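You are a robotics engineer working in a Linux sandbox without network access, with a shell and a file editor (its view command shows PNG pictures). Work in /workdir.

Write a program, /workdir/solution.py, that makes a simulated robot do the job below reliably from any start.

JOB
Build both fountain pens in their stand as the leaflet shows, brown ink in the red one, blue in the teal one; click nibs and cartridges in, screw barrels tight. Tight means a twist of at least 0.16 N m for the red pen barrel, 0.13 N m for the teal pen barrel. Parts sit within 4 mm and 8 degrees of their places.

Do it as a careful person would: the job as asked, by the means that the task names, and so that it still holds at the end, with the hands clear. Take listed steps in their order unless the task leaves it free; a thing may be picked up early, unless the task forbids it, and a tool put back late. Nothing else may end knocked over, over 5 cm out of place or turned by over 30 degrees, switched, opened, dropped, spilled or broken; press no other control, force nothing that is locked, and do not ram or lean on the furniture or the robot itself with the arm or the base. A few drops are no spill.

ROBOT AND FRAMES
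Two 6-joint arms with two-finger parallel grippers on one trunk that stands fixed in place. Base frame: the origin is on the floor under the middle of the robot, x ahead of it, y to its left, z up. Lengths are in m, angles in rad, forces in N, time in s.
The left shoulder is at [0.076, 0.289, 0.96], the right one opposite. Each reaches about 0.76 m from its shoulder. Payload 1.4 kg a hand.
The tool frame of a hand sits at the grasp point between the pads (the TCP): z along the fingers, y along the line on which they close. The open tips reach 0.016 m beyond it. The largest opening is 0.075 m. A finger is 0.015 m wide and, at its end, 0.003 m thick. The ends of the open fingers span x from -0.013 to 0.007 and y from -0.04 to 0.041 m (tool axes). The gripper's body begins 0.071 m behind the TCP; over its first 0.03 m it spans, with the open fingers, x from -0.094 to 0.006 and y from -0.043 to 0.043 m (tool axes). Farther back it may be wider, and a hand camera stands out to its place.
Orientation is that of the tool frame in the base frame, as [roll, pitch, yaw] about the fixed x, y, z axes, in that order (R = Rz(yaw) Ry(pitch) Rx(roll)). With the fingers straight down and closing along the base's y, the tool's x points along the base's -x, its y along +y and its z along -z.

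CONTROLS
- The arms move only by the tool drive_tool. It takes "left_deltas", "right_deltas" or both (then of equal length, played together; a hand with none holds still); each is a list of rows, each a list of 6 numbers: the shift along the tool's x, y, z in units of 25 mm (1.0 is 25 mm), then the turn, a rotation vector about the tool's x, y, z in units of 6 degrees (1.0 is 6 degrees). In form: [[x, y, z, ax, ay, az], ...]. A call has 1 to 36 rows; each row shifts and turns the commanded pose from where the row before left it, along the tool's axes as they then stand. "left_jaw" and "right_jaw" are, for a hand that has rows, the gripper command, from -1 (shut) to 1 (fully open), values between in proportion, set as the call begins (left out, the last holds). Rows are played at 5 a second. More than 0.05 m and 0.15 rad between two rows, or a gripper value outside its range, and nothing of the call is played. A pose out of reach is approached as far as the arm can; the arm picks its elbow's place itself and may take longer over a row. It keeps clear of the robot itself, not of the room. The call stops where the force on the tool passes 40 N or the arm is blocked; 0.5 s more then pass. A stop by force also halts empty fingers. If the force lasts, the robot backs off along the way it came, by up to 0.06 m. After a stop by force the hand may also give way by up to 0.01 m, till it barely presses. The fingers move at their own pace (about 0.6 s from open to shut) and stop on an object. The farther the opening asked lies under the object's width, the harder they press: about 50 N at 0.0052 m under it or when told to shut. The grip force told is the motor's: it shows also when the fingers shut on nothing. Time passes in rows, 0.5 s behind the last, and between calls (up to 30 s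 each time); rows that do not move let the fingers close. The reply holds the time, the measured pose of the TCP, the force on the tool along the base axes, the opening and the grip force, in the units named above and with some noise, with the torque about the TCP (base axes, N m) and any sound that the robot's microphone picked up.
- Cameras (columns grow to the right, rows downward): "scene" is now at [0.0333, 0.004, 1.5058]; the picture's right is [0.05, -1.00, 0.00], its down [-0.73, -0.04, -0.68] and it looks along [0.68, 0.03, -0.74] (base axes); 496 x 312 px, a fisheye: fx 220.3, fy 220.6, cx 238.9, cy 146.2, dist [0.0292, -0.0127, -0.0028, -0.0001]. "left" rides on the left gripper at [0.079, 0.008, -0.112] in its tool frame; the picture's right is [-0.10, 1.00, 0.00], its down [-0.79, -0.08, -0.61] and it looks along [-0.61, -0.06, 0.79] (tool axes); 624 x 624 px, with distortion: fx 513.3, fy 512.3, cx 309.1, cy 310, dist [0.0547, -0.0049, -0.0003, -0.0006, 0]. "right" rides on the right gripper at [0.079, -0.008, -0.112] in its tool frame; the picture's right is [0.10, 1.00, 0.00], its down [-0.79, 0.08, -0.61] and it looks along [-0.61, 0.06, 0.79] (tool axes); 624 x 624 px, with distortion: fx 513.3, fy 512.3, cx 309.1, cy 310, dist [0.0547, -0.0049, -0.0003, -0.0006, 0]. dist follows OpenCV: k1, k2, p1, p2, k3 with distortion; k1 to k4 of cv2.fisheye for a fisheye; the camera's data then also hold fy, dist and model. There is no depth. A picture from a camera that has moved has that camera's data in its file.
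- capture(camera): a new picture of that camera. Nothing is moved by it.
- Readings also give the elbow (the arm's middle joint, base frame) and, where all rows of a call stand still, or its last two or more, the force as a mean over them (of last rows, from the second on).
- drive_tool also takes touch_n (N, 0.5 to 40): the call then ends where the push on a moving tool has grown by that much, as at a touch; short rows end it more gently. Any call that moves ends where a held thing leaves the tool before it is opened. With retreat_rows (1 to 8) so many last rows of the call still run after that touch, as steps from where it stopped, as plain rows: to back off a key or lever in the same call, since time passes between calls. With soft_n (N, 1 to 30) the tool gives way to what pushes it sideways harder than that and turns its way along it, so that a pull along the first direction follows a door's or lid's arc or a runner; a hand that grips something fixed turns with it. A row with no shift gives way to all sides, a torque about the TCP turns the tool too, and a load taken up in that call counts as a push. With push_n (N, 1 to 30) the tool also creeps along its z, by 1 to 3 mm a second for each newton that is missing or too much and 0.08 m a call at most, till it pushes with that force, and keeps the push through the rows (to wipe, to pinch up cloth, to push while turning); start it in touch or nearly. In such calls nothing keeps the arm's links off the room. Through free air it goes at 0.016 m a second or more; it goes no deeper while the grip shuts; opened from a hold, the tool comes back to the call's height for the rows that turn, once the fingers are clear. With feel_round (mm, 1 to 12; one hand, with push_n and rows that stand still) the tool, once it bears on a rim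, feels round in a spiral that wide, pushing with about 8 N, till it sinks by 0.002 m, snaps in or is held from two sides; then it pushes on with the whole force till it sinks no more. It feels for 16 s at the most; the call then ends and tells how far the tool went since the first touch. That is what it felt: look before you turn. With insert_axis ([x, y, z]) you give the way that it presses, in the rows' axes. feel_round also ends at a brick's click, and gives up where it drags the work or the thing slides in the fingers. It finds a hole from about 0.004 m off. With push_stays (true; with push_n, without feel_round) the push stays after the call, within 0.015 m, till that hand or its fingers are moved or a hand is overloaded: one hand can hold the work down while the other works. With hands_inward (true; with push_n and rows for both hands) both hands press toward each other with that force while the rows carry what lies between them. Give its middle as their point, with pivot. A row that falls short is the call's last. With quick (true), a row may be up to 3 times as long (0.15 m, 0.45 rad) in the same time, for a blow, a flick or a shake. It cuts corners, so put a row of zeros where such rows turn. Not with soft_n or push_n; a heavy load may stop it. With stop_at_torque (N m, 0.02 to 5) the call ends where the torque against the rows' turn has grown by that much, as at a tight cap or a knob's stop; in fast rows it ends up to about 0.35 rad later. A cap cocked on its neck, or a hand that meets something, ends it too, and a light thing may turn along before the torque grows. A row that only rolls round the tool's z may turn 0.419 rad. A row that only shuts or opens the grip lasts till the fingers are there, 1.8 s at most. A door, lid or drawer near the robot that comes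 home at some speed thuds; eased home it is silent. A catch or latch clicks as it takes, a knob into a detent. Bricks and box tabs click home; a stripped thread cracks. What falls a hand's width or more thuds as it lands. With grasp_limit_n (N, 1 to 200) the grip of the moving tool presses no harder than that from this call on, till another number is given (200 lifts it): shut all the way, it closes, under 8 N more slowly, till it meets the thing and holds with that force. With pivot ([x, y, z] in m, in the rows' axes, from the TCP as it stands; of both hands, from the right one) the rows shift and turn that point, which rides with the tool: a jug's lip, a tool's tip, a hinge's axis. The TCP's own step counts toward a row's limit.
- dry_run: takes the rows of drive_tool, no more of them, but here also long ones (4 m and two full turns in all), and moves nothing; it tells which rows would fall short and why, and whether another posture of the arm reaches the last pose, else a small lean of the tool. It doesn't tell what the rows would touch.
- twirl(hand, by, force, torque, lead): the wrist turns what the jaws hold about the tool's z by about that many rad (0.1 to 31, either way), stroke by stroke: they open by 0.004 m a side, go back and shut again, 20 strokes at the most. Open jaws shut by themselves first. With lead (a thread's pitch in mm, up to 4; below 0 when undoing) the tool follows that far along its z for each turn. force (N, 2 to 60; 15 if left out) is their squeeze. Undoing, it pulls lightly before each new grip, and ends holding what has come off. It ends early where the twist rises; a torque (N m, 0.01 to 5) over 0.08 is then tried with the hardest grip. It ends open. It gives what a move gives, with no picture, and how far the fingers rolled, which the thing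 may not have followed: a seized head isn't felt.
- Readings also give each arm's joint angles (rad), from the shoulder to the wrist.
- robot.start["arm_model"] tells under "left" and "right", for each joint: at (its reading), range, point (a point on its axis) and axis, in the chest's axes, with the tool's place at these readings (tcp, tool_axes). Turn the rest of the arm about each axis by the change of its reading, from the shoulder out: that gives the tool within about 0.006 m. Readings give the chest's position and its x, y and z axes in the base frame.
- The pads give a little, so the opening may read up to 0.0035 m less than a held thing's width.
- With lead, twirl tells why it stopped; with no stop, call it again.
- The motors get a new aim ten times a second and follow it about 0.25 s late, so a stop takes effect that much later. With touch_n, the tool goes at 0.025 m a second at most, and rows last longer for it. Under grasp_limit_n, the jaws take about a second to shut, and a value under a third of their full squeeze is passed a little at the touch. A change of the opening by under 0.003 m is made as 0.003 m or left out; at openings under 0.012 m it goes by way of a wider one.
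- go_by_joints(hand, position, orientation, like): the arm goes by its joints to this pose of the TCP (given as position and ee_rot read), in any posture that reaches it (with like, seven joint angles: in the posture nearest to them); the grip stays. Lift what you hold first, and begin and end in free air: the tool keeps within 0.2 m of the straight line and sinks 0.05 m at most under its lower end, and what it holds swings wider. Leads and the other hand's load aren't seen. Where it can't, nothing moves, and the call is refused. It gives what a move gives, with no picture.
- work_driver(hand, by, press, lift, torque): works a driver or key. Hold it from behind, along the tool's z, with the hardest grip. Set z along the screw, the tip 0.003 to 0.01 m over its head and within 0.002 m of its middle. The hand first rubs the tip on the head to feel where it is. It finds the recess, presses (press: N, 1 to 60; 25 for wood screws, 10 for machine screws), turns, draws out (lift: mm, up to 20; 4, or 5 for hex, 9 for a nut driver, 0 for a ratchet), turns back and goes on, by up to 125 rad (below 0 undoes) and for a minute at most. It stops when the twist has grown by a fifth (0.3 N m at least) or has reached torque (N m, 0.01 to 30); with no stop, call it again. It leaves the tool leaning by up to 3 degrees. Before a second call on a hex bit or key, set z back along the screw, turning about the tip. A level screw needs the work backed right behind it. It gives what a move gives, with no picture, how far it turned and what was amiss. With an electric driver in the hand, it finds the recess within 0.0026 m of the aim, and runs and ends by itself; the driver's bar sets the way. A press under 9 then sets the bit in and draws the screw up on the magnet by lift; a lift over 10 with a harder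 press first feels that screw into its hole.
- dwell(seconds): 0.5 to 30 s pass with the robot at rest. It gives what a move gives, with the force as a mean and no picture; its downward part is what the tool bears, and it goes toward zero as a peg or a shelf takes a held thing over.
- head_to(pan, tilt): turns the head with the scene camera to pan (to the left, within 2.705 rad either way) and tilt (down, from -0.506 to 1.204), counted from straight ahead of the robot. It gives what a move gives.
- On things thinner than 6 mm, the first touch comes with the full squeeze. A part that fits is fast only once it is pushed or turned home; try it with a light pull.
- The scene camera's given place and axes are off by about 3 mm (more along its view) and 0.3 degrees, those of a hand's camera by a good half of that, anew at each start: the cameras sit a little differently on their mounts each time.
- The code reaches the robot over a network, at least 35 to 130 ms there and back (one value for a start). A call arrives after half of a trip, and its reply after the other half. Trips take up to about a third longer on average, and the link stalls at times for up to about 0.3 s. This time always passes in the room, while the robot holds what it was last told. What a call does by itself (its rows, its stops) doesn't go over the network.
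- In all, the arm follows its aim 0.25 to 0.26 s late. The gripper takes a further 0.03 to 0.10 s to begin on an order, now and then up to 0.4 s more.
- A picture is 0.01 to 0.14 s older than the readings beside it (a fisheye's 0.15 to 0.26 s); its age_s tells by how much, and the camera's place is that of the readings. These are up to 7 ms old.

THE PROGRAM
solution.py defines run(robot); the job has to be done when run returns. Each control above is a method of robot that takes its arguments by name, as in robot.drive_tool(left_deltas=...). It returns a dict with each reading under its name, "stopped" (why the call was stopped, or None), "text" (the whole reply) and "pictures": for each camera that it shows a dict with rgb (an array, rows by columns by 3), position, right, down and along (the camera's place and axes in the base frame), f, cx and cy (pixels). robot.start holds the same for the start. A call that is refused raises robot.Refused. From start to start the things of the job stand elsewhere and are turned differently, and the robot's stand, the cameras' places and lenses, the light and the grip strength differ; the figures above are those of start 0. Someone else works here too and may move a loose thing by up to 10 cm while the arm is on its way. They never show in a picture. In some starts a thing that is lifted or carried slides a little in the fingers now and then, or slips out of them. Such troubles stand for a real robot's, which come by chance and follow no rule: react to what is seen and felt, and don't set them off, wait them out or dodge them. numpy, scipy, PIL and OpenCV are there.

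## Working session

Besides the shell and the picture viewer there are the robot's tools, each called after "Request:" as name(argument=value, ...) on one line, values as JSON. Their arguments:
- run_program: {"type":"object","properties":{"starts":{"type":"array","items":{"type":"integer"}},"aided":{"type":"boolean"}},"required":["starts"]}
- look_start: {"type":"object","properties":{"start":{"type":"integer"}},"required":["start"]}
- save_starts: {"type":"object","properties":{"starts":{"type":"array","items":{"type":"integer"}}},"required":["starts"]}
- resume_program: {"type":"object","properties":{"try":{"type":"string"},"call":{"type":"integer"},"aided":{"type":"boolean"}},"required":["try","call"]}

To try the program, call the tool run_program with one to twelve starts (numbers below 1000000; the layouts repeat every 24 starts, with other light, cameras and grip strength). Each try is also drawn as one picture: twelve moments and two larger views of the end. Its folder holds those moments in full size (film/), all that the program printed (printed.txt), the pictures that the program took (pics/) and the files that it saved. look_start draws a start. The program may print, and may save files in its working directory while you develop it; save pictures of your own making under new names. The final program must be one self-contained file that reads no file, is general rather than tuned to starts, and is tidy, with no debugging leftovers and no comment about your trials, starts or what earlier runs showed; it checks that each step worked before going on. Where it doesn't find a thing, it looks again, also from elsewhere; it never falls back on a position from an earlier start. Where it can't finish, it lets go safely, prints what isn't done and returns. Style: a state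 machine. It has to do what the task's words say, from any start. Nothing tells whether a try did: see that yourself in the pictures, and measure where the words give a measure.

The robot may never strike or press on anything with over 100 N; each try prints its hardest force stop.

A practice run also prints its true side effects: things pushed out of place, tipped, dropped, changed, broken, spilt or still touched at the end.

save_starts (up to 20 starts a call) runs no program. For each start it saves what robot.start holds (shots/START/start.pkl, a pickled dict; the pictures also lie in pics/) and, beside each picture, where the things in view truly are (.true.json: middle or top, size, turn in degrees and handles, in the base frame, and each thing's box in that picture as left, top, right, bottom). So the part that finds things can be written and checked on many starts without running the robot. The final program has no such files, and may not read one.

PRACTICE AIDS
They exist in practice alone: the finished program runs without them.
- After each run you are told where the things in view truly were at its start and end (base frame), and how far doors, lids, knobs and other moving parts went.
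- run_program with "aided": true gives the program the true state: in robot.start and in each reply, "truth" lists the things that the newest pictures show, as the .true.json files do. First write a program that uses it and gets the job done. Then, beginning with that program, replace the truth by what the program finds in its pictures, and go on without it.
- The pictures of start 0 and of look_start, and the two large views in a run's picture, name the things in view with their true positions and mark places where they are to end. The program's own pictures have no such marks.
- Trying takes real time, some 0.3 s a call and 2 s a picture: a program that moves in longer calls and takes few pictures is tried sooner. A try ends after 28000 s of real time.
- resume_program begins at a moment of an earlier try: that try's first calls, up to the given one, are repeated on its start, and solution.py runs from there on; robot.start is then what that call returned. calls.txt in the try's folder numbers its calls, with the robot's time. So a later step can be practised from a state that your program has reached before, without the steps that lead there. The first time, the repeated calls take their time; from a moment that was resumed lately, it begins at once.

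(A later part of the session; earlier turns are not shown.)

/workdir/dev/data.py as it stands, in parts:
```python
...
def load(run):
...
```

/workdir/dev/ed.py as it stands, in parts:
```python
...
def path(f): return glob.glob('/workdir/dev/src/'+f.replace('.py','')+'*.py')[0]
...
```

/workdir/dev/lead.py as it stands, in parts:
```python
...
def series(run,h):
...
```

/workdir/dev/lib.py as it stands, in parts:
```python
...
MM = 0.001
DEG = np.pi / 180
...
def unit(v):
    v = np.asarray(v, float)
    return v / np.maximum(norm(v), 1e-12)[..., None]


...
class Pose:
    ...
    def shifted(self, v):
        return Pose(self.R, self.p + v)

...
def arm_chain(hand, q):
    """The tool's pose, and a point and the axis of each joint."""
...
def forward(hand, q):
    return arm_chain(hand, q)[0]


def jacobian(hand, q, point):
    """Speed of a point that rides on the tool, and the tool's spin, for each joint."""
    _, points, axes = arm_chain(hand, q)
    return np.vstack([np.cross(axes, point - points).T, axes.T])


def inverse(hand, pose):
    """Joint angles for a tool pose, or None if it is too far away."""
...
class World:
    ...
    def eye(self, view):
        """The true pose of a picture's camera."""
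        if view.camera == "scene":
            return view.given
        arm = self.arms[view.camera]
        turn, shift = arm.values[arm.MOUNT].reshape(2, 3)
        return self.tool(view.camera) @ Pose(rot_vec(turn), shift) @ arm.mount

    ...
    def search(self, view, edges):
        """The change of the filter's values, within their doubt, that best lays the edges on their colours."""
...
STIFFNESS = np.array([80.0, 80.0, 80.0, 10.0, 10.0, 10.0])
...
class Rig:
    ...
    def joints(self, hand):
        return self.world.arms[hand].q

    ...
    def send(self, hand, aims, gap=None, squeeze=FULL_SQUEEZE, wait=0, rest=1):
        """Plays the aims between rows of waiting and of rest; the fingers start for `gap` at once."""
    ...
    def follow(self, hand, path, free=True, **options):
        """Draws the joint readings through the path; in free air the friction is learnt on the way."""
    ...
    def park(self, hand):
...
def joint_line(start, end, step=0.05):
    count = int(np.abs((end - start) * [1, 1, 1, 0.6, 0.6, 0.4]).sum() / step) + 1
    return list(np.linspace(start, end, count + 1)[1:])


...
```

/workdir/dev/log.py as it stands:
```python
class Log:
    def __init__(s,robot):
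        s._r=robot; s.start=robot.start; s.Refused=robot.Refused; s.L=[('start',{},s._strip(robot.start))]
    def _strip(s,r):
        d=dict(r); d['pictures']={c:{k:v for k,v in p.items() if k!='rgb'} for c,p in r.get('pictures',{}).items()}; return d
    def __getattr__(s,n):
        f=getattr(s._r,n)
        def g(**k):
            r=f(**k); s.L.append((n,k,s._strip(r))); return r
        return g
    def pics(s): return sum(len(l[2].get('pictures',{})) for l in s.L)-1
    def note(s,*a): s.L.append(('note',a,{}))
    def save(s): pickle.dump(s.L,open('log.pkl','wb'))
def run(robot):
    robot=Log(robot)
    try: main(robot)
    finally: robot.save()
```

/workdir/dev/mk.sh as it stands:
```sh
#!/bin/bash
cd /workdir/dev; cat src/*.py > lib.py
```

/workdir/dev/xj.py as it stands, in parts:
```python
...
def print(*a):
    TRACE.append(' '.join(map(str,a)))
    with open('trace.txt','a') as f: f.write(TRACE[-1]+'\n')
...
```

```bash
cd /workdir/dev; cat > ink.py <<'EOF'
import sys,re,glob,os
pat=sys.argv[1]; kind=sys.argv[2]
for d in sorted(glob.glob('../runs/%s*/'%pat)):
    if not os.path.exists(d+'trace.txt'): continue
    out=[];on=False;last=''
    for l in open(d+'trace.txt'):
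        if l.startswith('=='):
            on=kind in l and l.split()[1] in('insert','press','check','recover')
            if on: out.append('| '+l.split()[1]+' '+l.split()[2]+'@'+re.search(r'call (\d+)',l)[1])
        elif on and not l.startswith('  look'):
            l=re.sub(r'\s+',' ',l.strip()); l=re.sub(r'(\.\d)\d+',r'\1',l)
            if l.startswith('press'):
                l='P'+l.split()[1]+('!' if 'snap' in l else '')
                if out[-1][0]=='P': out.pop()
            out.append(l.replace(' True True','').replace('lowered ','L')[-45:])
    print(os.path.basename(d[:-1]),' '.join(out)[:int(sys.argv[3]) if len(sys.argv)>3 else 900])
EOF
python ink.py 02[12] cartridge 700
```

```text
021_start0 | insert brown@236 L[-5. -3.8 10.0] L[-1.7 -5.3 10.2] L[-3.8 -1.2 10.5] L[-2.1 -1.9 10.7] L[-1.7 -1.8 10.5] L[-0.7 -2.3 10.7] brown cartridge: it does not find its way in | recover brown@286 | insert brown@296 idge: the red nib section is not where it was | recover brown@301 | insert brown@311 idge: the red nib section is not where it was | recover brown@316 | insert brown@326 idge: the red nib section is not where it was | recover brown@331 | insert brown@341 idge: the red nib section is not where it was | recover brown@346 | insert brown@356 idge: the red nib section is not where it was | recover brown@361 | insert brown@371 idge: the red nib section is not where it was | recover brown@376
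021_start14 | insert brown@271 L[ 2.3 -0.8 9.6 ] L[ 1.5 -2.7 10.1] L[ 0.7 -3.2 10.0] L[ 2.8 -0.6 10.0] L[ 2.6 -0.4 9.3] L[ 2.3 -1.2 9.2] brown cartridge: it does not find its way in | recover brown@323 | insert brown@333 idge: the red nib section is not where it was | recover brown@338 | insert brown@346 idge: the red nib section is not where it was | recover brown@351 | insert brown@359 idge: the red nib section is not where it was | recover brown@364 | insert brown@372 idge: the red nib section is not where it was | recover brown@377 | insert brown@385 idge: the red nib section is not where it was | recover brown@390 | insert brown@398 idge: the red nib section is not where it was | recover brown@403 
021_start2 | insert brown@208 L[0.8 1.6 7.7] | press brown@222 P13! | check brown@229 check brown cartridge [ 0.3 -0. 0.2] The brown cartridge is in. | insert blue@243 L[ 0.9 -1.3 5.9] | press blue@260 P13! | check blue@267 check blue cartridge [-0.1 0.1 0.6] The blue cartridge is in.
021_start21 | insert brown@276 L[-0.8 -0.5 8.7] L[-3.3 -3.1 7.8] L[-2.4 -4.2 9.0] L[-0.6 -2.4 8.7] L[-1.9 -3.2 9.9] L[-4.9 -2.1 9.9 ] brown cartridge: it does not find its way in | recover brown@332 | insert brown@342 idge: the red nib section is not where it was | recover brown@347 | insert brown@358 idge: the red nib section is not where it was | recover brown@363 | insert brown@373 idge: the red nib section is not where it was | recover brown@378 | insert brown@389 idge: the red nib section is not where it was | recover brown@394 | insert brown@404 idge: the red nib section is not where it was | recover brown@409 | insert brown@420 idge: the red nib section is not where it was | recover brown@425 | i
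022_start0 | insert blue@271 L[ 0.3 0.2 10.2] L[ 1.2 -0.2 6.6 ] None True | press blue@294 P28 blue cartridge: it did not click under 28 N | recover blue@306 | recover brown@323 | insert brown@349 L[-0.4 0.8 9.9] artridge: it is not to be seen in the fingers | recover brown@373 rtridge: the left arm does not reach that far | recover brown@377 rtridge: the left arm does not reach that far | recover brown@379 rtridge: the left arm does not reach that far | recover brown@381 rtridge: the left arm does not reach that far | recover brown@383 rtridge: the left arm does not reach that far | recover brown@385 rtridge: the left arm does not reach that far | recover brown@387 rtridge: the left arm does not reach
022_start10 | insert blue@259 L[-0.4 2.2 10.3] L[ 0.9 -1.4 9.5] L[ 0.7 2.7 11.5] L[-1.7 0.5 11.6] L[-2.6 1.4 10.9] blue cartridge: it does not find its way in | recover blue@332 | insert blue@342 L[-0.7 1.6 10.9] L[-2.6 3.4 9.0] L[ 1.2 1.8 10.6] L[1.0 2.7 8.5] | press blue@405 P19 blue cartridge: it did not click under 19 N | recover blue@414 | check blue@425 blue cartridge: it is not in its place | recover blue@431 | recover blue@444 | recover blue@448 | insert blue@472 artridge: it is not to be seen in the fingers | recover blue@479 | insert blue@489 artridge: it is not to be seen in the fingers | recover blue@497 | insert blue@507 artridge: it is not to be seen in the fingers | recover blue@516 | ins
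022_start17 | insert blue@337 L[0.7 0.2 8.4] | press blue@354 P16! | check blue@362 check blue cartridge [0.0 0.1 0.0] The blue cartridge is in.
022_start5 | insert brown@253 L[0.9 1.2 5.3] None True | press brown@268 P9! | check brown@274 check brown cartridge [ 0.2 0.1 -1.4] The brown cartridge is in. | insert blue@292 L[-0.0 -0.6 5.5] None True | press blue@310 P25 blue cartridge: it did not click under 25 N | recover blue@321 | check blue@332 check blue cartridge [-0.1 -0.0 3.0] | press blue@334 P13! | check blue@354 check blue cartridge [-0.0 0.1 -0.2] The blue cartridge is in.
```

```bash
cd /workdir/dev; cat bj.sh; cat src/f1_plan.py; grep -n "JOINT_LOW\s*=\|JOINT_HIGH\s*=\|UPPER_ARM\s*=\|FOREARM\s*=\|WRIST" src/a_geom.py | head -5; python - <<'EOF'
import data,numpy as np
L,_=data.load('022_start10'); L=[l for l in L if l[0]!='note']
print(np.degrees(np.delete(L[277][2]['right_joint angles'],2)).round(), L[277][2]['right_position'])
print(L[277][2]['text'][:300]); print([ (i,len(L[i][1]['right_deltas'])) for i in (266,269,270,283,284,285,288,289,293,296,297,298,310,311)])
EOF
```

```text
#!/bin/bash
cd /workdir/dev; ./mk.sh; cat lib.py xj.py "$@" log.py > ../solution.py; python3 -m py_compile ../solution.py; rm -rf ../__pycache__
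# ---------------------------------------------------------------------------------------------
# Keeping clear
# ---------------------------------------------------------------------------------------------

FINGER_WIRE = np.unique(np.vstack([piece.wire(0.02) for piece in FINGERS[1]]).round(5), axis=0)
BODY_WIRE = np.vstack([piece.wire(0.04) for piece in PALM + CAMERA_BODY])
HAND_BALLS = np.array([(0, 0, -5, 22), (-12, 0, -30, 35), (-15, 0, -68, 52), (-65, 0, -68, 52),
                       (-48, 0, -120, 44), (30, 0, -121, 22), (87, 0, -123, 32)]) * MM
LEVER_DOUBT = 0.035
ROBOT_PLATE = Convex(box_corners((-0.1, 0.168), (-0.5, 0.5), (0.77, 0.868)))


def arm_balls(arm, q, with_hand=False):
    """Balls around the forearm and the wrist, for true joint angles."""
    tool, points, axes = arm_chain(arm.hand, q)
    forearm = np.linspace(points[2], points[3], 6)
    motor = points[4] + np.outer([0, 0.04, 0.07], SIDE[arm.hand] * axes[4])
    hand = HAND_BALLS if with_hand else HAND_BALLS[:0]
    return arm.base @ np.vstack([forearm, motor, tool @ hand[:, :3]]), np.r_[[0.045] * 6, [0.036] * 3, hand[:, 3]]


def room_between(balls, others):
    return (norm(balls[0][:, None] - others[0]) - balls[1][:, None] - others[1]).min(initial=1.0)


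def arms_apart(world, hand, tools):
    """Whether the other arm, where it is, is well away from these poses of a hand."""
    arm, other = world.arms[hand], world.arms[OTHER[hand]]
    there = arm_balls(other, other.true_joints(other.q), True)
    return all(room_between(arm_balls(arm, q, True), there) > 0.04 for q in map(arm.joints_at, tools) if q is not None)


class Room:
    """What one hand has to keep clear of. Its fingers and its load may touch the things in `touching`, and come
    down to a `floor`. Even its aim, which lies `dip` lower while it presses, must stay off the robot's own plate."""

    def __init__(self, world, hand, touching=(), without_other_arm=False, floor=None, dip=0.0):
        self.world, self.hand, self.arm, self.floor, self.dip = world, hand, world.arms[hand], floor, dip
        carried = [thing for part in world.things if part.parent == hand for thing in world.family(part)]
        self.load = [(thing.shape, world.tool(hand).inv() @ world.pose(thing)) for thing in carried]
        self.solids = [(thing.shape, world.pose(thing), thing in touching)
                       for thing in world.things if thing not in carried]
        self.solids += [(shape, pose, False) for shape, pose in world.scenery]
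        balls = [(pose @ shape.balls()[0], shape.balls()[1], np.full(len(shape.balls()[1]), touch))
                 for shape, pose, touch in self.solids]
        self.other = (np.zeros((0, 3)), np.zeros(0))
        if not without_other_arm:
            other = world.arms[OTHER[hand]]
            self.other = arm_balls(other, other.true_joints(other.q), True)
        balls.append((*self.other, np.zeros(len(self.other[1]), bool)))
        self.centres, self.radii, self.touch = (np.concatenate(column) for column in zip(*balls))

    def clearance(self, tools, gap, load=None, most=0.06):
        """The least room around the hand at each pose, less an allowance far from the fingertips."""
        R, p = np.array([tool.R for tool in tools]), np.array([tool.p for tool in tools])
        fingers = FINGER_WIRE + [0, gap / 2, 0]
        own = np.vstack([fingers, fingers * [1, -1, 1], BODY_WIRE])
        points = own @ R.transpose(0, 2, 1) + p[:, None]
        if self.floor:
            points[:, own[:, 2] > -0.02, 2] = np.maximum(points[:, own[:, 2] > -0.02, 2], self.floor + 0.018)
        room = self.outside(points, LEVER_DOUBT * norm(own), False)

        middle = p + R @ [0, 0, -0.09]
        near = norm(self.centres - np.clip(self.centres, middle.min(0), middle.max(0))) < 0.15 + most + self.radii
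        if near.any():
            local = (self.centres[near] - p[:, None]) @ R
            size = self.radii[near] + LEVER_DOUBT * norm(local)
            for piece in PALM + CAMERA_BODY:
                room = np.minimum(room, (piece.distance(local) - size).min(1))
            local[..., 1] = np.abs(local[..., 1]) - gap / 2
            for piece in FINGERS[1]:
                room = np.minimum(room, (piece.distance(local) - size + self.touch[near]).min(1))

        for shape, pose in self.load if load is None else load:
            centres = (pose @ shape.balls()[0]) @ R.transpose(0, 2, 1) + p[:, None]
            room = np.minimum(room, self.outside(centres, shape.balls()[1], True))
        return np.minimum(room, most)

    def outside(self, points, radii, is_load):
        """For each set of balls, how far it is from the table, the big things and, for a load, the parts."""
        room = np.minimum(points[..., 2] - TABLE, ROBOT_PLATE.distance(points - self.dip * UP))
        for shape, pose, touch in self.solids:
            if not touch if is_load else isinstance(shape, Convex):
                room = np.minimum(room, shape.distance(pose.inv() @ points))
        return (room - radii).min(1)

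    def arm_clearance(self, q):
        """The room around the forearm and the wrist, for true joint angles."""
        centres, radii = arm_balls(self.arm, q)
        return min(self.outside(centres[None], radii, False)[0], room_between((centres, radii), self.other))

    def path_clearance(self, path, gap):
        """The room at each of these joint readings."""
        true = [self.arm.true_joints(q) for q in path]
        return np.minimum(self.clearance([self.arm.base @ forward(self.hand, q) for q in true], gap),
                          [self.arm_clearance(q) for q in true])


def joint_line(start, end, step=0.05):
    count = int(np.abs((end - start) * [1, 1, 1, 0.6, 0.6, 0.4]).sum() / step) + 1
    return list(np.linspace(start, end, count + 1)[1:])


def plan_route(room, goal, gap, margin=0.02):
    """Joint readings that lead to the goal readings with room to spare, or None."""
    world, hand = room.world, room.hand
    start = room.arm.q
    ends = [forward(hand, start), forward(hand, goal)]
    end_room = room.path_clearance([start, goal], gap)

    def free(a, b):
        path = joint_line(a, b, 0.035)
        tools = [forward(hand, q) for q in path]
        allowed = margin
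        for end, given in zip(ends, end_room):
            away = np.array([norm(tool.p - end.p) + 0.1 * norm(vec_of(tool.R.T @ end.R)) for tool in tools])
            allowed = np.minimum(allowed, given - MM + 0.15 * away)
        return (room.path_clearance(path, gap) >= allowed).all()

    def raised(end, height):
        return inverse(hand, end.shifted(height * UP + 0.4 * height * unit(arm_base(hand) - end.p) * [1, 1, 0]))

    def detours():
        yield []
        for height in (0.03, 0.06, 0.1, 0.15):
            a, b = (raised(end, height) for end in ends)
            yield from ([a], [b], [a, b])
        for _ in range(60):
            a, b = (inverse(hand, end.shifted(world.random.uniform([-0.08, -0.08, 0], [0.03, 0.08, 0.15])))
                    for end in ends)
            yield [a, b]
            yield [a, parked(hand), b]

    for vias in detours():
        corners = [start] + vias + [goal]
        legs = list(zip(corners, corners[1:]))
        if all(joint_margin(q) > 0.03 for q in vias) and all(free(a, b) for a, b in legs):
            return [q for a, b in legs for q in joint_line(a, b, 0.09)]
    return None


def parked(hand):
    return inverse(hand, Pose(tool_axes(0, 10 * DEG), [0.27, 0.42 * SIDE[hand], 1.0]))


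def ease(q):
    """Scores joint angles by their margin, and by how much farther the elbow could still stretch."""
    return -1.0 if q is None else min((joint_margin(q) - 0.07) / 0.16, (65 * (q[2] - JOINT_LOW[2]) ** 2 - 3) / 12)


def rate_poses(room, options, gap, load=None, need=3 * MM):
    """Scores lists of true tool poses by their worst joint margin and room: 0 is just fit, 1 is ample."""
    arm = room.arm
    scores = np.full(len(options), -np.inf)
    for i, tools in enumerate(options):
        if all(joint_margin(arm.joints_at(tool)) > 0 for tool in tools):
            scores[i] = min(ease(arm.read_joints(tool)) for tool in tools)
    fit = np.flatnonzero(scores > 0)
    if len(fit):
        clear = room.clearance([tool for i in fit for tool in options[i]], gap, load, most=0.03)
        scores[fit] = np.minimum(scores[fit], (clear.reshape(len(fit), -1).min(1) - need) / (10 * MM))
    for i in np.flatnonzero(scores > 0):
        scores[i] = min(scores[i], room.arm_clearance(arm.joints_at(options[i][0])) / 0.02)
    return np.where(scores > 0, np.minimum(scores, 1) + 0.05 * np.minimum(scores, 2), -np.inf)


def viewpoints(world, hand, targets, merit, distances=(0.2, 0.25, 0.32), margin=0.02):
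    """Tool poses from which the hand's camera sees the target points, the best first.
    `merit` rates the camera's line of sight."""
    middle = np.mean(targets, axis=0)
    mount = world.arms[hand].mount
    sight = mount.R @ unit([0, -0.22, 1])
    tools, scores = [], []
    for heading, tilt, distance in itertools.product(range(-135, 136, 15), (-10, 5, 20, 35, 48), distances):
        R = tool_axes(heading * DEG, tilt * DEG)
        tools.append(Pose(R, middle - R @ (mount.p + distance * sight)))
        scores.append(merit(R @ sight) - 4 * distance)
    scores = scores + 0.5 * rate_poses(Room(world, hand), [[tool] for tool in tools], FULL_GAP, need=margin)
    solids = world.solids(hand, without=hand)
    for i in np.argsort(-scores)[:40]:
        eye = tools[i] @ mount.p
        depth = cast_all(solids, eye, unit(targets - eye))[0]
        scores[i] += 10 - 3 * np.mean(depth < norm(targets - eye) - 0.02)
    return [tools[i] for i in np.argsort(-scores)[:40] if np.isfinite(scores[i])]
28:UPPER_ARM = 0.264
29:FOREARM = np.array([0.245, 0.0, 0.06])
30:WRIST_LINK = 0.074
31:WRIST_TO_TCP = np.array([0.044, 0.0, 0.1663])
32:JOINT_LOW = np.array([-2.583, -1.536, 0.24, -1.536, 0.035, -2.059])
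[ 18.  57.  52.  58.  40. -76.] [0.5315, -0.0405, 0.8672]
t: 498.0
left_position: [0.4472, 0.0199, 0.8941]
left_ee_rot: [-3.128, 0.803, 2.625]
left_ft_force: [-0.2, 1.3, 3.2]
left_mean force: [-0.02, 0.84, 2.82]
left_torque: [0.09, 0.1, -0.06]
left_finger_gap: 0.0748
left_grasp_force: 0.0
left_joint angles: [0.644, 0.354, 0.0, 1.929, 0.059, 1.649, 0.089]
l
[(266, 7), (269, 3), (270, 4), (283, 5), (284, 6), (285, 3), (288, 4), (289, 4), (293, 6), (296, 7), (297, 4), (298, 4), (310, 9), (311, 4)]
```

```bash
cd /workdir/dev; cat > y30.py <<'EOF'
class Y(Dev):
    def run(s):
        rig=s.rig; h='right'; rig.park('right'); rig.park('left'); sv=rig.servos[h]
        q=np.array([18,50,50,58,40,-76])*DEG
        rig.follow(h,joint_line(rig.joints(h),q,.09))
        def rep(tag,q0):
            print(tag,'dq',(rig.joints(h)-q0)/DEG,'lead',(sv.aim-rig.joints(h))/DEG)
        def radial(mm):
            T=forward(h,sv.aim); _,p,_=arm_chain(h,sv.aim); return inverse(h,T.shifted(mm*MM*unit(p[3]-p[1])))
        def go(tag,aims,rest):
            q0=rig.joints(h); rig.send(h,aims,rest=rest); rep(tag,q0)
        for mm in(-15,15,-15,15):
            go('step%d'%mm,[radial(mm)],0)
            for k in range(3): go('  rest',[],1)
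            go('  rest8',[],8)
            for k in range(3):
                a=sv.aim.copy(); go('  tiny',[a+[.02*DEG,0,0,0,0,0],a],0)
            a=sv.aim.copy(); go('  j5',[a+[0,0,0,0,0,.6*DEG],a]*3,0)
        go('in',[radial(-5)],2)
        for k in range(10): go('  small',[radial(-.5)],0)
        for k in range(2):
            rig.follow(h,[rig.joints(h)+np.array([1,-1,2,-1,1,1])*DEG*(1-2*k)])
            if k: 
                lead=sv.lead(rig.joints(h)); go('centre',[rig.joints(h)+lead],1)
            for d in(3,.5,.5,-4.5,-.5,-.5,4.5,.5):
                go('  j1 %.1f'%d,[sv.aim+[0,d*DEG,0,0,0,0]],1)
JOB=Y
EOF
./bj.sh y30.py
```

```text
(no output)
```

Request:
run_program(starts=[5], aided=true)

```text
start 5: the program ran to its end; ended at 89 s after 72 calls; force stops 0; side effects: none; picture: runs/023_start5/film.png
truly, at the start (base frame, m): pen stand middle [0.492, -0.068, 0.756], turned 176.0 degrees; red desk pen cap middle [0.504, 0.22, 0.794], turned -10.0 degrees; teal desk pen cap middle [0.524, -0.202, 0.794], turned -10.0 degrees; red nib section middle [0.565, 0.127, 0.748], turned 31.0 degrees; brown ink cartridge middle [0.475, -0.194, 0.793], turned -10.0 degrees; red pen barrel middle [0.553, 0.211, 0.823], turned -10.0 degrees; teal nib section middle [0.584, 0.034, 0.748], turned -73.0 degrees; blue ink cartridge middle [0.454, 0.228, 0.793], turned -10.0 degrees; teal pen barrel middle [0.574, -0.21, 0.823], turned -10.0 degrees; pen part holder middle [0.5, -0.198, 0.772], turned -10.0 degrees; pen part holder middle [0.479, 0.224, 0.772], turned -10.0 degrees
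truly, at the end (base frame, m): pen stand middle [0.492, -0.068, 0.756], turned 176.0 degrees; red desk pen cap middle [0.504, 0.22, 0.794], turned -10.0 degrees; red nib section middle [0.565, 0.127, 0.748], turned 31.0 degrees; red pen barrel middle [0.553, 0.211, 0.823], turned -10.0 degrees; blue ink cartridge middle [0.454, 0.228, 0.793], turned -10.0 degrees; teal pen barrel middle [0.574, -0.21, 0.823], turned -10.0 degrees; pen part holder middle [0.5, -0.198, 0.772], turned -10.0 degrees; pen leaflet middle [0.732, 0.031, 0.873], turned -89.0 degrees; pen part holder middle [0.479, 0.224, 0.772], turned -10.0 degrees
0 troubles;   j1 0.5 dq [ 0.03  1.02  0.07 -0.03  0.02 -0.  ] lead [-0.12  1.36 -0.46 -0.08  0.03  0.07]
```

```bash
cd /workdir/dev; cat ../runs/023_start5/trace.txt | sed 's/  */ /g' | cut -c1-110
```

```text
step-15 dq [ 0.01 -1.29 8.04 -4.75 -0.17 0.09] lead [ 0.31 -2.32 1.15 -1.44 -1.02 -0.57]
 rest dq [ 0. -0.02 0.29 -0.28 -0.1 -0.11] lead [ 0.31 -2.31 0.86 -1.17 -0.91 -0.46]
 rest dq [ 0. -0.01 -0.01 0.01 0. 0.01] lead [ 0.3 -2.3 0.87 -1.17 -0.92 -0.47]
 rest dq [ 0.01 -0.04 0.15 -0.19 0.02 0.07] lead [ 0.29 -2.25 0.72 -0.98 -0.94 -0.54]
 rest8 dq [ 0. -0.03 0.03 0.03 -0.03 -0.1 ] lead [ 0.29 -2.23 0.69 -1.02 -0.91 -0.44]
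 tiny dq [ 0.01 -0.02 0.01 0. 0. 0.01] lead [ 0.28 -2.21 0.68 -1.02 -0.91 -0.46]
 tiny dq [ 0. -0.02 0.02 0.01 0. 0. ] lead [ 0.28 -2.19 0.66 -1.03 -0.91 -0.46]
 tiny dq [ 0.01 0.01 -0.01 -0.01 0. 0.01] lead [ 0.27 -2.19 0.67 -1.02 -0.92 -0.47]
 j5 dq [ 0.03 -0.16 0.54 -0.5 -0.1 0.1 ] lead [ 0.24 -2.04 0.13 -0.52 -0.82 -0.56]
step15 dq [-0.02 0.26 -7.34 2.08 -0.16 -0.2 ] lead [ 0.26 2.47 -2.32 2.43 -0.66 -0.36]
 rest dq [ 0. 0.37 0.04 0.52 -0.05 0.06] lead [ 0.26 2.1 -2.37 1.9 -0.61 -0.43]
 rest dq [0. 0. 0. 0. 0. 0.] lead [ 0.26 2.1 -2.37 1.9 -0.61 -0.43]
 rest dq [ 0.01 0. -0.02 -0.01 0.01 0.04] lead [ 0.25 2.1 -2.34 1.92 -0.62 -0.46]
 rest8 dq [ 0. 0.04 -0.08 0.06 -0.03 -0.08] lead [ 0.25 2.06 -2.26 1.85 -0.59 -0.38]
 tiny dq [-0.01 0.22 -0.75 0.46 0.01 0.05] lead [ 0.26 1.84 -1.52 1.4 -0.6 -0.43]
 tiny dq [ 0.01 0.08 -0.13 0.15 -0.01 -0.07] lead [ 0.25 1.76 -1.38 1.24 -0.59 -0.37]
 tiny dq [ 0.01 0.01 -0.01 -0.01 0. 0.01] lead [ 0.24 1.76 -1.37 1.25 -0.59 -0.38]
 j5 dq [-0.01 0.02 -0.05 0.02 0.03 0.07] lead [ 0.24 1.74 -1.32 1.23 -0.62 -0.45]
step-15 dq [-0.06 -0.44 7.81 -1.97 0.03 -0.05] lead [ 0.3 -2.59 0.66 -1.82 -0.65 -0.4 ]
 rest dq [-0.01 -0.41 -0.03 -0.65 -0.09 0.06] lead [ 0.31 -2.17 0.69 -1.16 -0.56 -0.46]
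 rest dq [-0.01 -0.02 0.03 -0.01 -0. -0.01] lead [ 0.32 -2.16 0.66 -1.15 -0.56 -0.45]
 rest dq [ 0. -0.02 0.02 0.01 0. 0. ] lead [ 0.31 -2.13 0.64 -1.16 -0.56 -0.45]
 rest8 dq [ 0. -0.06 0.09 -0.06 0. 0.02] lead [ 0.31 -2.08 0.56 -1.11 -0.56 -0.47]
 tiny dq [ 0.04 0.02 0.03 -0.1 -0.03 -0.09] lead [ 0.26 -2.09 0.53 -1.01 -0.53 -0.37]
 tiny dq [ 0.01 -0.03 0.04 -0.1 0.02 0.07] lead [ 0.26 -2.06 0.49 -0.9 -0.55 -0.45]
 tiny dq [-0.01 -0.01 0.01 0.01 -0. -0.01] lead [ 0.27 -2.06 0.48 -0.91 -0.54 -0.43]
 j5 dq [ 0.07 -0.23 0.35 -0.06 0. -0. ] lead [ 0.19 -1.83 0.12 -0.85 -0.55 -0.43]
step15 dq [ 0. 0.52 -7.52 1.79 0.02 0.02] lead [ 0.19 2.42 -2.14 2.38 -0.57 -0.45]
 rest dq [-0.01 0.36 0.01 0.78 0.04 -0.07] lead [ 0.2 2.06 -2.15 1.6 -0.61 -0.38]
 rest dq [-0. -0. -0.02 0.02 -0. 0. ] lead [ 0.2 2.06 -2.13 1.59 -0.61 -0.38]
 rest dq [ 0.01 0.03 -0.05 0.03 0. 0.01] lead [ 0.19 2.04 -2.08 1.56 -0.61 -0.39]
 rest8 dq [-0. 0.01 -0.03 -0.03 -0.02 -0.02] lead [ 0.19 2.03 -2.04 1.59 -0.6 -0.36]
 tiny dq [ 0.02 0.04 -0.4 0.1 -0.02 0.05] lead [ 0.17 1.99 -1.64 1.49 -0.58 -0.41]
 tiny dq [ 0.02 0.07 -0.14 0.12 -0.01 -0.03] lead [ 0.15 1.92 -1.51 1.37 -0.57 -0.38]
 tiny dq [-0. -0.02 0.05 -0.09 0.01 0.05] lead [ 0.15 1.94 -1.56 1.47 -0.58 -0.43]
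 j5 dq [-0.02 0.12 -0.04 0.09 -0.01 -0.07] lead [ 0.17 1.82 -1.51 1.38 -0.58 -0.36]
in dq [-0.01 0.1 0.62 0.16 0.01 0. ] lead [ 0.18 0.01 1.4 -0.59 -0.59 -0.36]
 small dq [-0. 0.11 0.72 0.03 -0.05 0.02] lead [ 0.18 -0.27 1.01 -0.79 -0.53 -0.38]
 small dq [ 0.03 -0.06 0.5 -0.03 0.05 0.02] lead [ 0.15 -0.37 0.85 -0.93 -0.58 -0.4 ]
 small dq [-0.02 -0.01 0.05 -0.04 0.02 0.05] lead [ 0.17 -0.52 1.12 -1.06 -0.6 -0.45]
 small dq [ 0.07 -0. 0.3 -0.07 0.02 -0.01] lead [ 0.1 -0.68 1.15 -1.16 -0.62 -0.44]
 small dq [-0. -0.01 0.5 -0.31 -0.07 0.07] lead [ 0.1 -0.83 0.97 -1.02 -0.55 -0.51]
 small dq [ 0. -0. 0.06 -0.1 -0.01 -0.03] lead [ 0.1 -0.98 1.23 -1.09 -0.54 -0.48]
 small dq [-0.03 0.04 0.55 -0.13 0.01 -0.1 ] lead [ 0.13 -1.18 1.01 -1.12 -0.55 -0.38]
 small dq [ 0.05 -0.04 0.84 -0.43 0.05 0.06] lead [ 0.07 -1.29 0.49 -0.85 -0.6 -0.44]
 small dq [ 0. -0. 0.11 -0.1 0. -0.01] lead [ 0.07 -1.44 0.69 -0.92 -0.6 -0.44]
 small dq [-0.06 -0. 0.49 -0.13 -0.09 0.02] lead [ 0.13 -1.59 0.52 -0.95 -0.51 -0.46]
 j1 3.0 dq [ 0.13 0.07 0.56 -0.58 0.37 0.46] lead [ 0.19 0.24 0.71 -0.77 0.73 0.26]
 j1 0.5 dq [ 0.01 0.06 -0.01 -0.04 0. 0.04] lead [ 0.18 0.68 0.72 -0.73 0.72 0.22]
 j1 0.5 dq [ 0. 0.07 0.73 -0.44 0.01 0.04] lead [ 0.18 1.11 -0.01 -0.28 0.71 0.18]
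 j1 -4.5 dq [ 0.01 -1.29 -0.14 0.24 0.07 -0.09] lead [ 0.17 -2.1 0.13 -0.52 0.64 0.27]
 j1 -0.5 dq [ 0. -0.9 0.35 -0.42 0.18 0.08] lead [ 0.16 -1.7 -0.23 -0.11 0.46 0.19]
 j1 -0.5 dq [ 0. -0.01 -0.07 0.06 -0.02 -0.05] lead [ 0.16 -2.19 -0.16 -0.16 0.48 0.24]
 j1 4.5 dq [ 0.01 0.76 0.29 -0.26 -0.06 0.07] lead [ 0.15 1.55 -0.44 0.1 0.54 0.17]
 j1 0.5 dq [-0.01 1.22 -0.22 0.08 0.05 -0.07] lead [ 0.16 0.83 -0.22 0.02 0.49 0.24]
centre dq [ 0.14 0.03 -0.3 0.19 0. 0.04] lead [-0.04 -0.51 0.27 -0.22 -0.03 0.05]
 j1 3.0 dq [-0.01 0.31 0.47 -0.16 -0.04 -0.05] lead [-0.03 2.18 -0.2 -0.06 0.01 0.1 ]
 j1 0.5 dq [ 0.05 1.01 0.01 -0.04 -0.01 0.09] lead [-0.08 1.67 -0.21 -0.02 0.02 0.02]
 j1 0.5 dq [ 0.03 0.26 -0.08 0.1 -0.02 -0.08] lead [-0.11 1.91 -0.12 -0.12 0.04 0.1 ]
 j1 -4.5 dq [-0.15 -0.28 -0.06 0.08 0.12 0.05] lead [ 0.03 -2.31 -0.07 -0.2 -0.08 0.06]
 j1 -0.5 dq [-0.02 -0.12 0.02 0.05 -0.01 -0.05] lead [ 0.05 -2.7 -0.09 -0.25 -0.07 0.1 ]
 j1 -0.5 dq [ 0.05 -1.44 -0.01 -0.13 -0.01 0.15] lead [-0. -1.76 -0.08 -0.13 -0.06 -0.05]
 j1 4.5 dq [ 0.09 0.86 0.31 -0.01 -0.11 -0.11] lead [-0.09 1.88 -0.39 -0.12 0.05 0.07]
 j1 0.5 dq [ 0.03 1.02 0.07 -0.03 0.02 -0. ] lead [-0.12 1.36 -0.46 -0.08 0.03 0.07]
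```

```bash
cd /workdir/dev; export OMP_NUM_THREADS=1; cat > t8.py <<'EOF'
from lead import *
np.set_printoptions(precision=2,suppress=True,linewidth=170,floatmode='fixed',sign=' ')
run,h,a,b=sys.argv[1],sys.argv[2],int(sys.argv[3]),int(sys.argv[4])
for i,q,dq,lead,F,r in series(run,h):
    if a<=i<=b:
        F=np.array(r.get(h+'_mean force',F))
        J=jacobian(h,q,forward(h,q).p); tau=-J[:3].T@F
        print(i,'dq',dq[1:4]/DEG,'lead',lead[:4]/DEG,'tau/K',(tau/STIFFNESS/DEG)[:3],F.round(1),r[h+'_torque'],h+'_mean force' in r)
EOF
python t8.py 023_start5 right 7 72 | cut -c1-150 | awk 'NR<20 || NR>44'
```

```text
7 dq [-1.29  8.04 -4.75] lead [ 0.31 -2.32  1.15 -1.44] tau/K [ 1.63  0.99  2.32] [ 12.60   2.10   1.60] [-0.13, 0.11, -0.05] False
8 dq [-0.02  0.29 -0.28] lead [ 0.31 -2.31  0.86 -1.17] tau/K [ 1.67  0.79  2.19] [ 12.50   2.00   1.10] [-0.11, 0.13, -0.05] True
9 dq [-0.01 -0.01  0.01] lead [ 0.30 -2.30  0.87 -1.17] tau/K [ 1.68  0.63  2.07] [ 12.40   1.80   0.60] [-0.15, 0.13, -0.05] True
10 dq [-0.04  0.15 -0.19] lead [ 0.29 -2.25  0.72 -0.98] tau/K [ 1.61  0.83  2.21] [ 12.50   2.10   1.20] [-0.13, 0.12, -0.1] True
11 dq [-0.03  0.03  0.03] lead [ 0.29 -2.23  0.69 -1.02] tau/K [ 1.66  0.73  2.08] [ 12.00   1.70   0.90] [-0.12, 0.13, -0.06] True
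12 dq [-0.02  0.01  0.00] lead [ 0.28 -2.21  0.68 -1.02] tau/K [ 1.59  0.59  1.94] [ 11.60   1.70   0.60] [-0.08, 0.11, -0.06] False
13 dq [-0.02  0.02  0.01] lead [ 0.28 -2.19  0.66 -1.03] tau/K [ 1.73  0.52  1.91] [ 11.80   1.40   0.40] [-0.08, 0.11, -0.1] False
14 dq [ 0.01 -0.01 -0.01] lead [ 0.27 -2.19  0.67 -1.02] tau/K [ 1.44  0.47  1.65] [ 10.10   1.30   0.40] [-0.14, 0.14, -0.07] False
15 dq [-0.16  0.54 -0.50] lead [ 0.24 -2.04  0.13 -0.52] tau/K [ 1.34  0.65  2.03] [ 11.70   2.50   0.70] [-0.11, 0.1, -0.06] False
16 dq [ 0.26 -7.34  2.08] lead [ 0.26  2.47 -2.32  2.43] tau/K [-1.62 -0.92 -2.06] [-11.80  -1.80  -2.20] [-0.03, -0.12, -0.03] False
17 dq [ 0.37  0.04  0.52] lead [ 0.26  2.10 -2.37  1.90] tau/K [-1.54 -1.07 -2.27] [-12.60  -2.50  -2.50] [-0.01, -0.09, -0.05] True
18 dq [ 0.00  0.00  0.00] lead [ 0.26  2.10 -2.37  1.90] tau/K [-1.66 -1.24 -2.39] [-12.70  -2.20  -3.00] [-0.02, -0.1, -0.08] True
19 dq [ 0.00 -0.02 -0.01] lead [ 0.25  2.10 -2.34  1.92] tau/K [-1.63 -1.15 -2.31] [-12.60  -2.20  -2.70] [-0.05, -0.09, -0.1] True
20 dq [ 0.04 -0.08  0.06] lead [ 0.25  2.06 -2.26  1.85] tau/K [-1.63 -1.10 -2.25] [-12.40  -2.10  -2.60] [0.0, -0.06, -0.06] True
21 dq [ 0.22 -0.75  0.46] lead [ 0.26  1.84 -1.52  1.40] tau/K [-1.79 -1.59 -2.54] [-12.50  -1.70  -3.90] [-0.02, -0.08, -0.07] False
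22 dq [ 0.08 -0.13  0.15] lead [ 0.25  1.76 -1.38  1.24] tau/K [-1.00 -0.92 -1.86] [-10.00  -2.60  -2.20] [-0.03, -0.02, -0.05] False
23 dq [ 0.01 -0.01 -0.01] lead [ 0.24  1.76 -1.37  1.25] tau/K [-0.91 -0.53 -1.46] [-8.80 -2.20 -1.20] [-0.07, -0.06, -0.06] False
24 dq [ 0.02 -0.05  0.02] lead [ 0.24  1.74 -1.32  1.23] tau/K [-0.94 -0.33 -1.18] [-7.70 -1.50 -0.70] [-0.01, -0.07, -0.02] False
25 dq [-0.44  7.81 -1.97] lead [ 0.30 -2.59  0.66 -1.82] tau/K [ 1.61  0.27  1.92] [12.80  2.30 -0.50] [-0.05, 0.11, -0.04] False
51 dq [-0.04  0.84 -0.43] lead [ 0.07 -1.29  0.49 -0.85] tau/K [ 1.47  0.43  1.71] [ 11.00   1.80   0.40] [-0.05, 0.1, -0.04] False
52 dq [-0.00  0.11 -0.10] lead [ 0.07 -1.44  0.69 -0.92] tau/K [ 1.31  1.28  2.21] [ 10.70   2.10   2.70] [-0.04, 0.09, 0.0] False
53 dq [-0.00  0.49 -0.13] lead [ 0.13 -1.59  0.52 -0.95] tau/K [ 1.42  0.59  1.76] [ 10.60   1.70   0.80] [-0.05, 0.1, -0.06] False
54 dq [-0.82  1.82 -0.85] lead [ 0.32 -2.69  1.27 -1.35] tau/K [ 1.65  0.57  2.10] [ 12.90   2.50   0.50] [0.02, 0.13, 0.06] False
55 dq [ 0.07  0.56 -0.58] lead [ 0.19  0.24  0.71 -0.77] tau/K [ 0.45  0.38  0.42] [ 1.60 -0.40  0.90] [0.03, 0.05, 0.04] False
56 dq [ 0.06 -0.01 -0.04] lead [ 0.18  0.68  0.72 -0.73] tau/K [ 0.33  0.74  0.46] [ 0.30 -0.80  2.00] [0.05, 0.05, 0.1] False
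57 dq [ 0.07  0.73 -0.44] lead [ 0.18  1.11 -0.01 -0.28] tau/K [-0.81 -0.32 -1.28] [-7.70 -2.00 -0.10] [0.04, -0.04, -0.02] False
58 dq [-1.29 -0.14  0.24] lead [ 0.17 -2.10  0.13 -0.52] tau/K [ 1.79  0.61  1.81] [ 10.80   0.90   0.90] [0.05, 0.04, 0.0] False
59 dq [-0.90  0.35 -0.42] lead [ 0.16 -1.70 -0.23 -0.11] tau/K [ 1.01 -0.00  0.67] [ 5.20  0.00 -0.30] [0.02, 0.07, 0.05] False
60 dq [-0.01 -0.07  0.06] lead [ 0.16 -2.19 -0.16 -0.16] tau/K [ 0.65  0.21  1.19] [ 7.40  2.30  0.10] [0.04, 0.05, 0.03] False
61 dq [ 0.76  0.29 -0.26] lead [ 0.15  1.55 -0.44  0.10] tau/K [-0.53 -0.64 -1.57] [-8.00 -3.00 -1.10] [0.06, -0.04, 0.02] False
62 dq [ 1.22 -0.22  0.08] lead [ 0.16  0.83 -0.22  0.02] tau/K [-1.40 -1.27 -2.42] [-11.80  -2.60  -2.30] [0.03, -0.05, 0.01] False
63 dq [ 0.56 -1.50  1.02] lead [-0.12  1.71 -1.35  1.17] tau/K [-1.43 -0.95 -2.08] [-11.10  -1.90  -1.60] [-0.06, -0.07, -0.05] False
64 dq [ 0.03 -0.30  0.19] lead [-0.04 -0.51  0.27 -0.22] tau/K [ 0.94  0.68  1.60] [ 8.60  2.00  1.10] [-0.01, 0.05, 0.01] False
65 dq [ 0.31  0.47 -0.16] lead [-0.03  2.18 -0.20 -0.06] tau/K [-0.04  0.57  0.13] [-1.50 -0.70  1.70] [0.01, 0.09, 0.01] False
66 dq [ 1.01  0.01 -0.04] lead [-0.08  1.67 -0.21 -0.02] tau/K [-0.34  0.13 -0.46] [-3.80 -1.10  0.80] [-0.01, 0.03, 0.04] False
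67 dq [ 0.26 -0.08  0.10] lead [-0.11  1.91 -0.12 -0.12] tau/K [-0.58 -0.01 -0.51] [-3.80 -0.40  0.40] [0.03, 0.02, 0.02] False
68 dq [-0.28 -0.06  0.08] lead [ 0.03 -2.31 -0.07 -0.20] tau/K [ 0.69 -0.09  0.86] [ 6.60  1.60 -1.00] [0.01, 0.03, 0.01] False
69 dq [-0.12  0.02  0.05] lead [ 0.05 -2.70 -0.09 -0.25] tau/K [ 0.52 -0.80  0.18] [ 4.80  1.10 -2.70] [0.03, 0.03, -0.02] False
70 dq [-1.44 -0.01 -0.13] lead [-0.00 -1.76 -0.08 -0.13] tau/K [ 0.95  0.30  1.66] [10.50  3.00 -0.10] [-0.01, -0.01, 0.03] False
71 dq [ 0.86  0.31 -0.01] lead [-0.09  1.88 -0.39 -0.12] tau/K [-0.51 -0.07 -0.69] [-4.70 -1.10  0.30] [0.0, 0.04, -0.01] False
72 dq [ 1.02  0.07 -0.03] lead [-0.12  1.36 -0.46 -0.08] tau/K [-1.11 -0.78 -1.95] [-10.60  -2.60  -0.80] [0.01, 0.01, -0.01] False
```

```bash
cd /workdir/dev; export OMP_NUM_THREADS=1; cat > t8.py <<'EOF'
from lead import *
np.set_printoptions(precision=2,suppress=True,linewidth=170,floatmode='fixed',sign=' ')
run,h,a,b=sys.argv[1],sys.argv[2],int(sys.argv[3]),int(sys.argv[4])
for i,q,dq,lead,F,r in series(run,h):
    if a<=i<=b:
        F=np.array(r.get(h+'_mean force',F)); T,p,ax=arm_chain(h,q)
        t=[(-jacobian(h,q,p[k])[:3].T@F/STIFFNESS/DEG)[:3] for k in (3,4)]; w=-ax@r[h+'_torque']/STIFFNESS/DEG
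        print(i,'dq',dq[1:4]/DEG,'lead',lead/DEG,t[0],t[1][1:],w[3:])
EOF
python t8.py 023_start5 right 7 72 | cut -c1-150 | awk 'NR==2||(NR>7&&NR<19) || NR>47'
```

```text
8 dq [-0.02  0.29 -0.28] lead [ 0.31 -2.31  0.86 -1.17 -0.91 -0.46] [ 0.68 -1.08  0.31] [-0.44  0.95] [-0.90 -0.44 -0.78]
14 dq [ 0.01 -0.01 -0.01] lead [ 0.27 -2.19  0.67 -1.02 -0.92 -0.47] [ 0.64 -1.01  0.17] [-0.51  0.68] [-1.01 -0.62 -0.90]
15 dq [-0.16  0.54 -0.50] lead [ 0.24 -2.04  0.13 -0.52 -0.82 -0.56] [ 0.43 -1.12  0.26] [-0.52  0.86] [-0.74 -0.51 -0.68]
16 dq [ 0.26 -7.34  2.08] lead [ 0.26  2.47 -2.32  2.43 -0.66 -0.36] [-0.66  0.88 -0.26] [ 0.26 -0.88] [ 0.60 -0.41  0.47]
17 dq [ 0.37  0.04  0.52] lead [ 0.26  2.10 -2.37  1.90 -0.61 -0.43] [-0.53  0.88 -0.32] [ 0.21 -0.99] [ 0.47 -0.31  0.25]
18 dq [ 0.00  0.00  0.00] lead [ 0.26  2.10 -2.37  1.90 -0.61 -0.43] [-0.64  0.74 -0.41] [ 0.05 -1.09] [ 0.51 -0.45  0.20]
19 dq [ 0.00 -0.02 -0.01] lead [ 0.25  2.10 -2.34  1.92 -0.62 -0.46] [-0.62  0.79 -0.36] [ 0.12 -1.03] [ 0.40 -0.63  0.09]
20 dq [ 0.04 -0.08  0.06] lead [ 0.25  2.06 -2.26  1.85 -0.59 -0.38] [-0.63  0.81 -0.34] [ 0.16 -1.00] [ 0.33 -0.24  0.08]
21 dq [ 0.22 -0.75  0.46] lead [ 0.26  1.84 -1.52  1.40 -0.60 -0.43] [-0.77  0.39 -0.56] [-0.29 -1.24] [ 0.40 -0.40  0.14]
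22 dq [ 0.08 -0.13  0.15] lead [ 0.25  1.76 -1.38  1.24 -0.59 -0.37] [-0.22  0.66 -0.27] [ 0.12 -0.82] [ 0.06 -0.30 -0.07]
23 dq [ 0.01 -0.01 -0.01] lead [ 0.24  1.76 -1.37  1.25 -0.59 -0.38] [-0.22  0.82 -0.11] [ 0.36 -0.57] [ 0.20 -0.59  0.08]
24 dq [ 0.02 -0.05  0.02] lead [ 0.24  1.74 -1.32  1.23 -0.62 -0.45] [-0.33  0.81 -0.03] [ 0.42 -0.42] [ 0.36 -0.21  0.26]
54 dq [-0.82  1.82 -0.85] lead [ 0.32 -2.69  1.27 -1.35  1.10  0.72] [ 0.64 -1.36  0.18] [-0.70  0.83] [-0.67  0.45 -0.38]
55 dq [ 0.07  0.56 -0.58] lead [ 0.19  0.24  0.71 -0.77  0.73  0.26] [ 0.31  0.13  0.17] [ 0.22  0.26] [-0.21  0.32 -0.08]
56 dq [ 0.06 -0.01 -0.04] lead [ 0.18  0.68  0.72 -0.73  0.72  0.22] [ 0.29  0.65  0.36] [ 0.68  0.40] [-0.18  0.54  0.13]
57 dq [ 0.07  0.73 -0.44] lead [ 0.18  1.11 -0.01 -0.28  0.71  0.18] [-0.23  0.85 -0.11] [ 0.46 -0.50] [ 0.29  0.09  0.12]
58 dq [-1.29 -0.14  0.24] lead [ 0.17 -2.10  0.13 -0.52  0.64  0.27] [ 0.92 -0.96  0.24] [-0.43  0.77] [-0.12  0.32 -0.17]
59 dq [-0.90  0.35 -0.42] lead [ 0.16 -1.70 -0.23 -0.11  0.46  0.19] [ 0.58 -0.70 -0.03] [-0.47  0.21] [-0.34  0.33 -0.14]
60 dq [-0.01 -0.07  0.06] lead [ 0.16 -2.19 -0.16 -0.16  0.48  0.24] [ 0.10 -0.93  0.06] [-0.54  0.44] [-0.19  0.35 -0.12]
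61 dq [ 0.76  0.29 -0.26] lead [ 0.15  1.55 -0.44  0.10  0.54  0.17] [ 0.06  0.66 -0.27] [ 0.22 -0.71] [ 0.33  0.27  0.26]
62 dq [ 1.22 -0.22  0.08] lead [ 0.16  0.83 -0.22  0.02  0.49  0.24] [-0.49  0.60 -0.55] [-0.03 -1.19] [ 0.33  0.08  0.27]
63 dq [ 0.56 -1.50  1.02] lead [-0.12  1.71 -1.35  1.17 -1.03 -0.49] [-0.56  0.75 -0.38] [ 0.17 -0.97] [ 0.27 -0.52  0.14]
64 dq [ 0.03 -0.30  0.19] lead [-0.04 -0.51  0.27 -0.22 -0.03  0.05] [ 0.27 -0.65  0.27] [-0.19  0.72] [-0.29  0.05 -0.20]
65 dq [ 0.31  0.47 -0.16] lead [-0.03  2.18 -0.20 -0.06  0.01  0.10] [ 0.07  0.74  0.29] [ 0.68  0.24] [-0.47  0.22 -0.37]
66 dq [ 1.01  0.01 -0.04] lead [-0.08  1.67 -0.21 -0.02  0.02  0.02] [-0.05  0.68  0.09] [ 0.49 -0.09] [-0.18  0.07  0.00]
67 dq [ 0.26 -0.08  0.10] lead [-0.11  1.91 -0.12 -0.12  0.04  0.10] [-0.28  0.52  0.02] [ 0.34 -0.16] [-0.05  0.23 -0.01]
68 dq [-0.28 -0.06  0.08] lead [ 0.03 -2.31 -0.07 -0.20 -0.08  0.06] [ 0.19 -1.05 -0.09] [-0.72  0.23] [-0.15  0.12 -0.10]
69 dq [-0.12  0.02  0.05] lead [ 0.05 -2.70 -0.09 -0.25 -0.07  0.10] [ 0.15 -1.41 -0.43] [-1.21 -0.23] [-0.11  0.17 -0.20]
70 dq [-1.44 -0.01 -0.13] lead [-0.00 -1.76 -0.08 -0.13 -0.06 -0.05] [ 0.15 -1.29  0.07] [-0.75  0.61] [ 0.04 -0.01  0.15]
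71 dq [ 0.86  0.31 -0.01] lead [-0.09  1.88 -0.39 -0.12  0.05  0.07] [-0.15  0.62 -0.00] [ 0.39 -0.24] [-0.22  0.05 -0.22]
72 dq [ 1.02  0.07 -0.03] lead [-0.12  1.36 -0.46 -0.08  0.03  0.07] [-0.30  0.86 -0.31] [ 0.30 -0.87] [-0.04  0.05 -0.08]
```

```bash
cd /workdir/dev; cat > y30.py <<'EOF'
class Y(Dev):
    def run(s):
        rig=s.rig; h='right'; rig.park('right'); rig.park('left'); sv=rig.servos[h]
        q=np.array([18,54,42,58,40,-76])*DEG
        rig.follow(h,joint_line(rig.joints(h),q,.09))
        def radial(mm):
            T=forward(h,sv.aim); _,p,_=arm_chain(h,sv.aim); return inverse(h,T.shifted(mm*MM*unit(p[3]-p[1])))
        def n(): return '%5.2f'%((sv.aim-rig.joints(h))[2]/DEG)
        def flush(kind):
            a=sv.aim.copy()
            if kind=='rest': rig.send(h,[],rest=3)
            else:
                j,d={'e':(0,1e-5),'j0':(0,.02),'J0':(0,.2),'j5':(5,.2),'J5':(5,1.2)}[kind]
                rig.send(h,[a-np.eye(6)[j]*d*DEG*np.sign((a-rig.joints(h))[j]),a],rest=1)
        for kind in('rest','e','j0','J0','j5','J5')*2:
            out=kind.ljust(5)
            for mm in(-12,12):
                rig.send(h,[radial(mm)],rest=2); out+=' | '+n()
                for k in range(3): flush(kind); out+=' '+n()
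            print(out)
        for count in(2,4,8):
            out='n%d'%count
            for mm in(-12,12,-12,12):
                rig.send(h,[radial(mm*k/count) for k in range(1,count+1)],rest=2); out+=' | '+n(); flush('J5'); out+=' '+n()
            print(out)
JOB=Y
EOF
./bj.sh y30.py
```

```text
(no output)
```

Request:
run_program(starts=[5], aided=true)

```text
start 5: the program ran to its end; ended at 180 s after 126 calls; force stops 0; side effects: none; picture: runs/024_start5/film.png
truly, at the start (base frame, m): pen stand middle [0.492, -0.068, 0.756], turned 176.0 degrees; red desk pen cap middle [0.504, 0.22, 0.794], turned -10.0 degrees; teal desk pen cap middle [0.524, -0.202, 0.794], turned -10.0 degrees; red nib section middle [0.565, 0.127, 0.748], turned 31.0 degrees; brown ink cartridge middle [0.475, -0.194, 0.793], turned -10.0 degrees; red pen barrel middle [0.553, 0.211, 0.823], turned -10.0 degrees; teal nib section middle [0.584, 0.034, 0.748], turned -73.0 degrees; blue ink cartridge middle [0.454, 0.228, 0.793], turned -10.0 degrees; teal pen barrel middle [0.574, -0.21, 0.823], turned -10.0 degrees; pen part holder middle [0.5, -0.198, 0.772], turned -10.0 degrees; pen part holder middle [0.479, 0.224, 0.772], turned -10.0 degrees
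truly, at the end (base frame, m): pen stand middle [0.492, -0.068, 0.756], turned 176.0 degrees; red desk pen cap middle [0.504, 0.22, 0.794], turned -10.0 degrees; red pen barrel middle [0.553, 0.211, 0.823], turned -10.0 degrees; blue ink cartridge middle [0.454, 0.228, 0.793], turned -10.0 degrees; teal pen barrel middle [0.574, -0.21, 0.823], turned -10.0 degrees; pen leaflet middle [0.732, 0.031, 0.873], turned -89.0 degrees; pen part holder middle [0.5, -0.198, 0.772], turned -10.0 degrees; pen part holder middle [0.479, 0.224, 0.772], turned -10.0 degrees
0 troubles; n8 |  0.60  0.41 | -0.88 -0.23 |  0.61  0.51 | -0.21 -0.38
```

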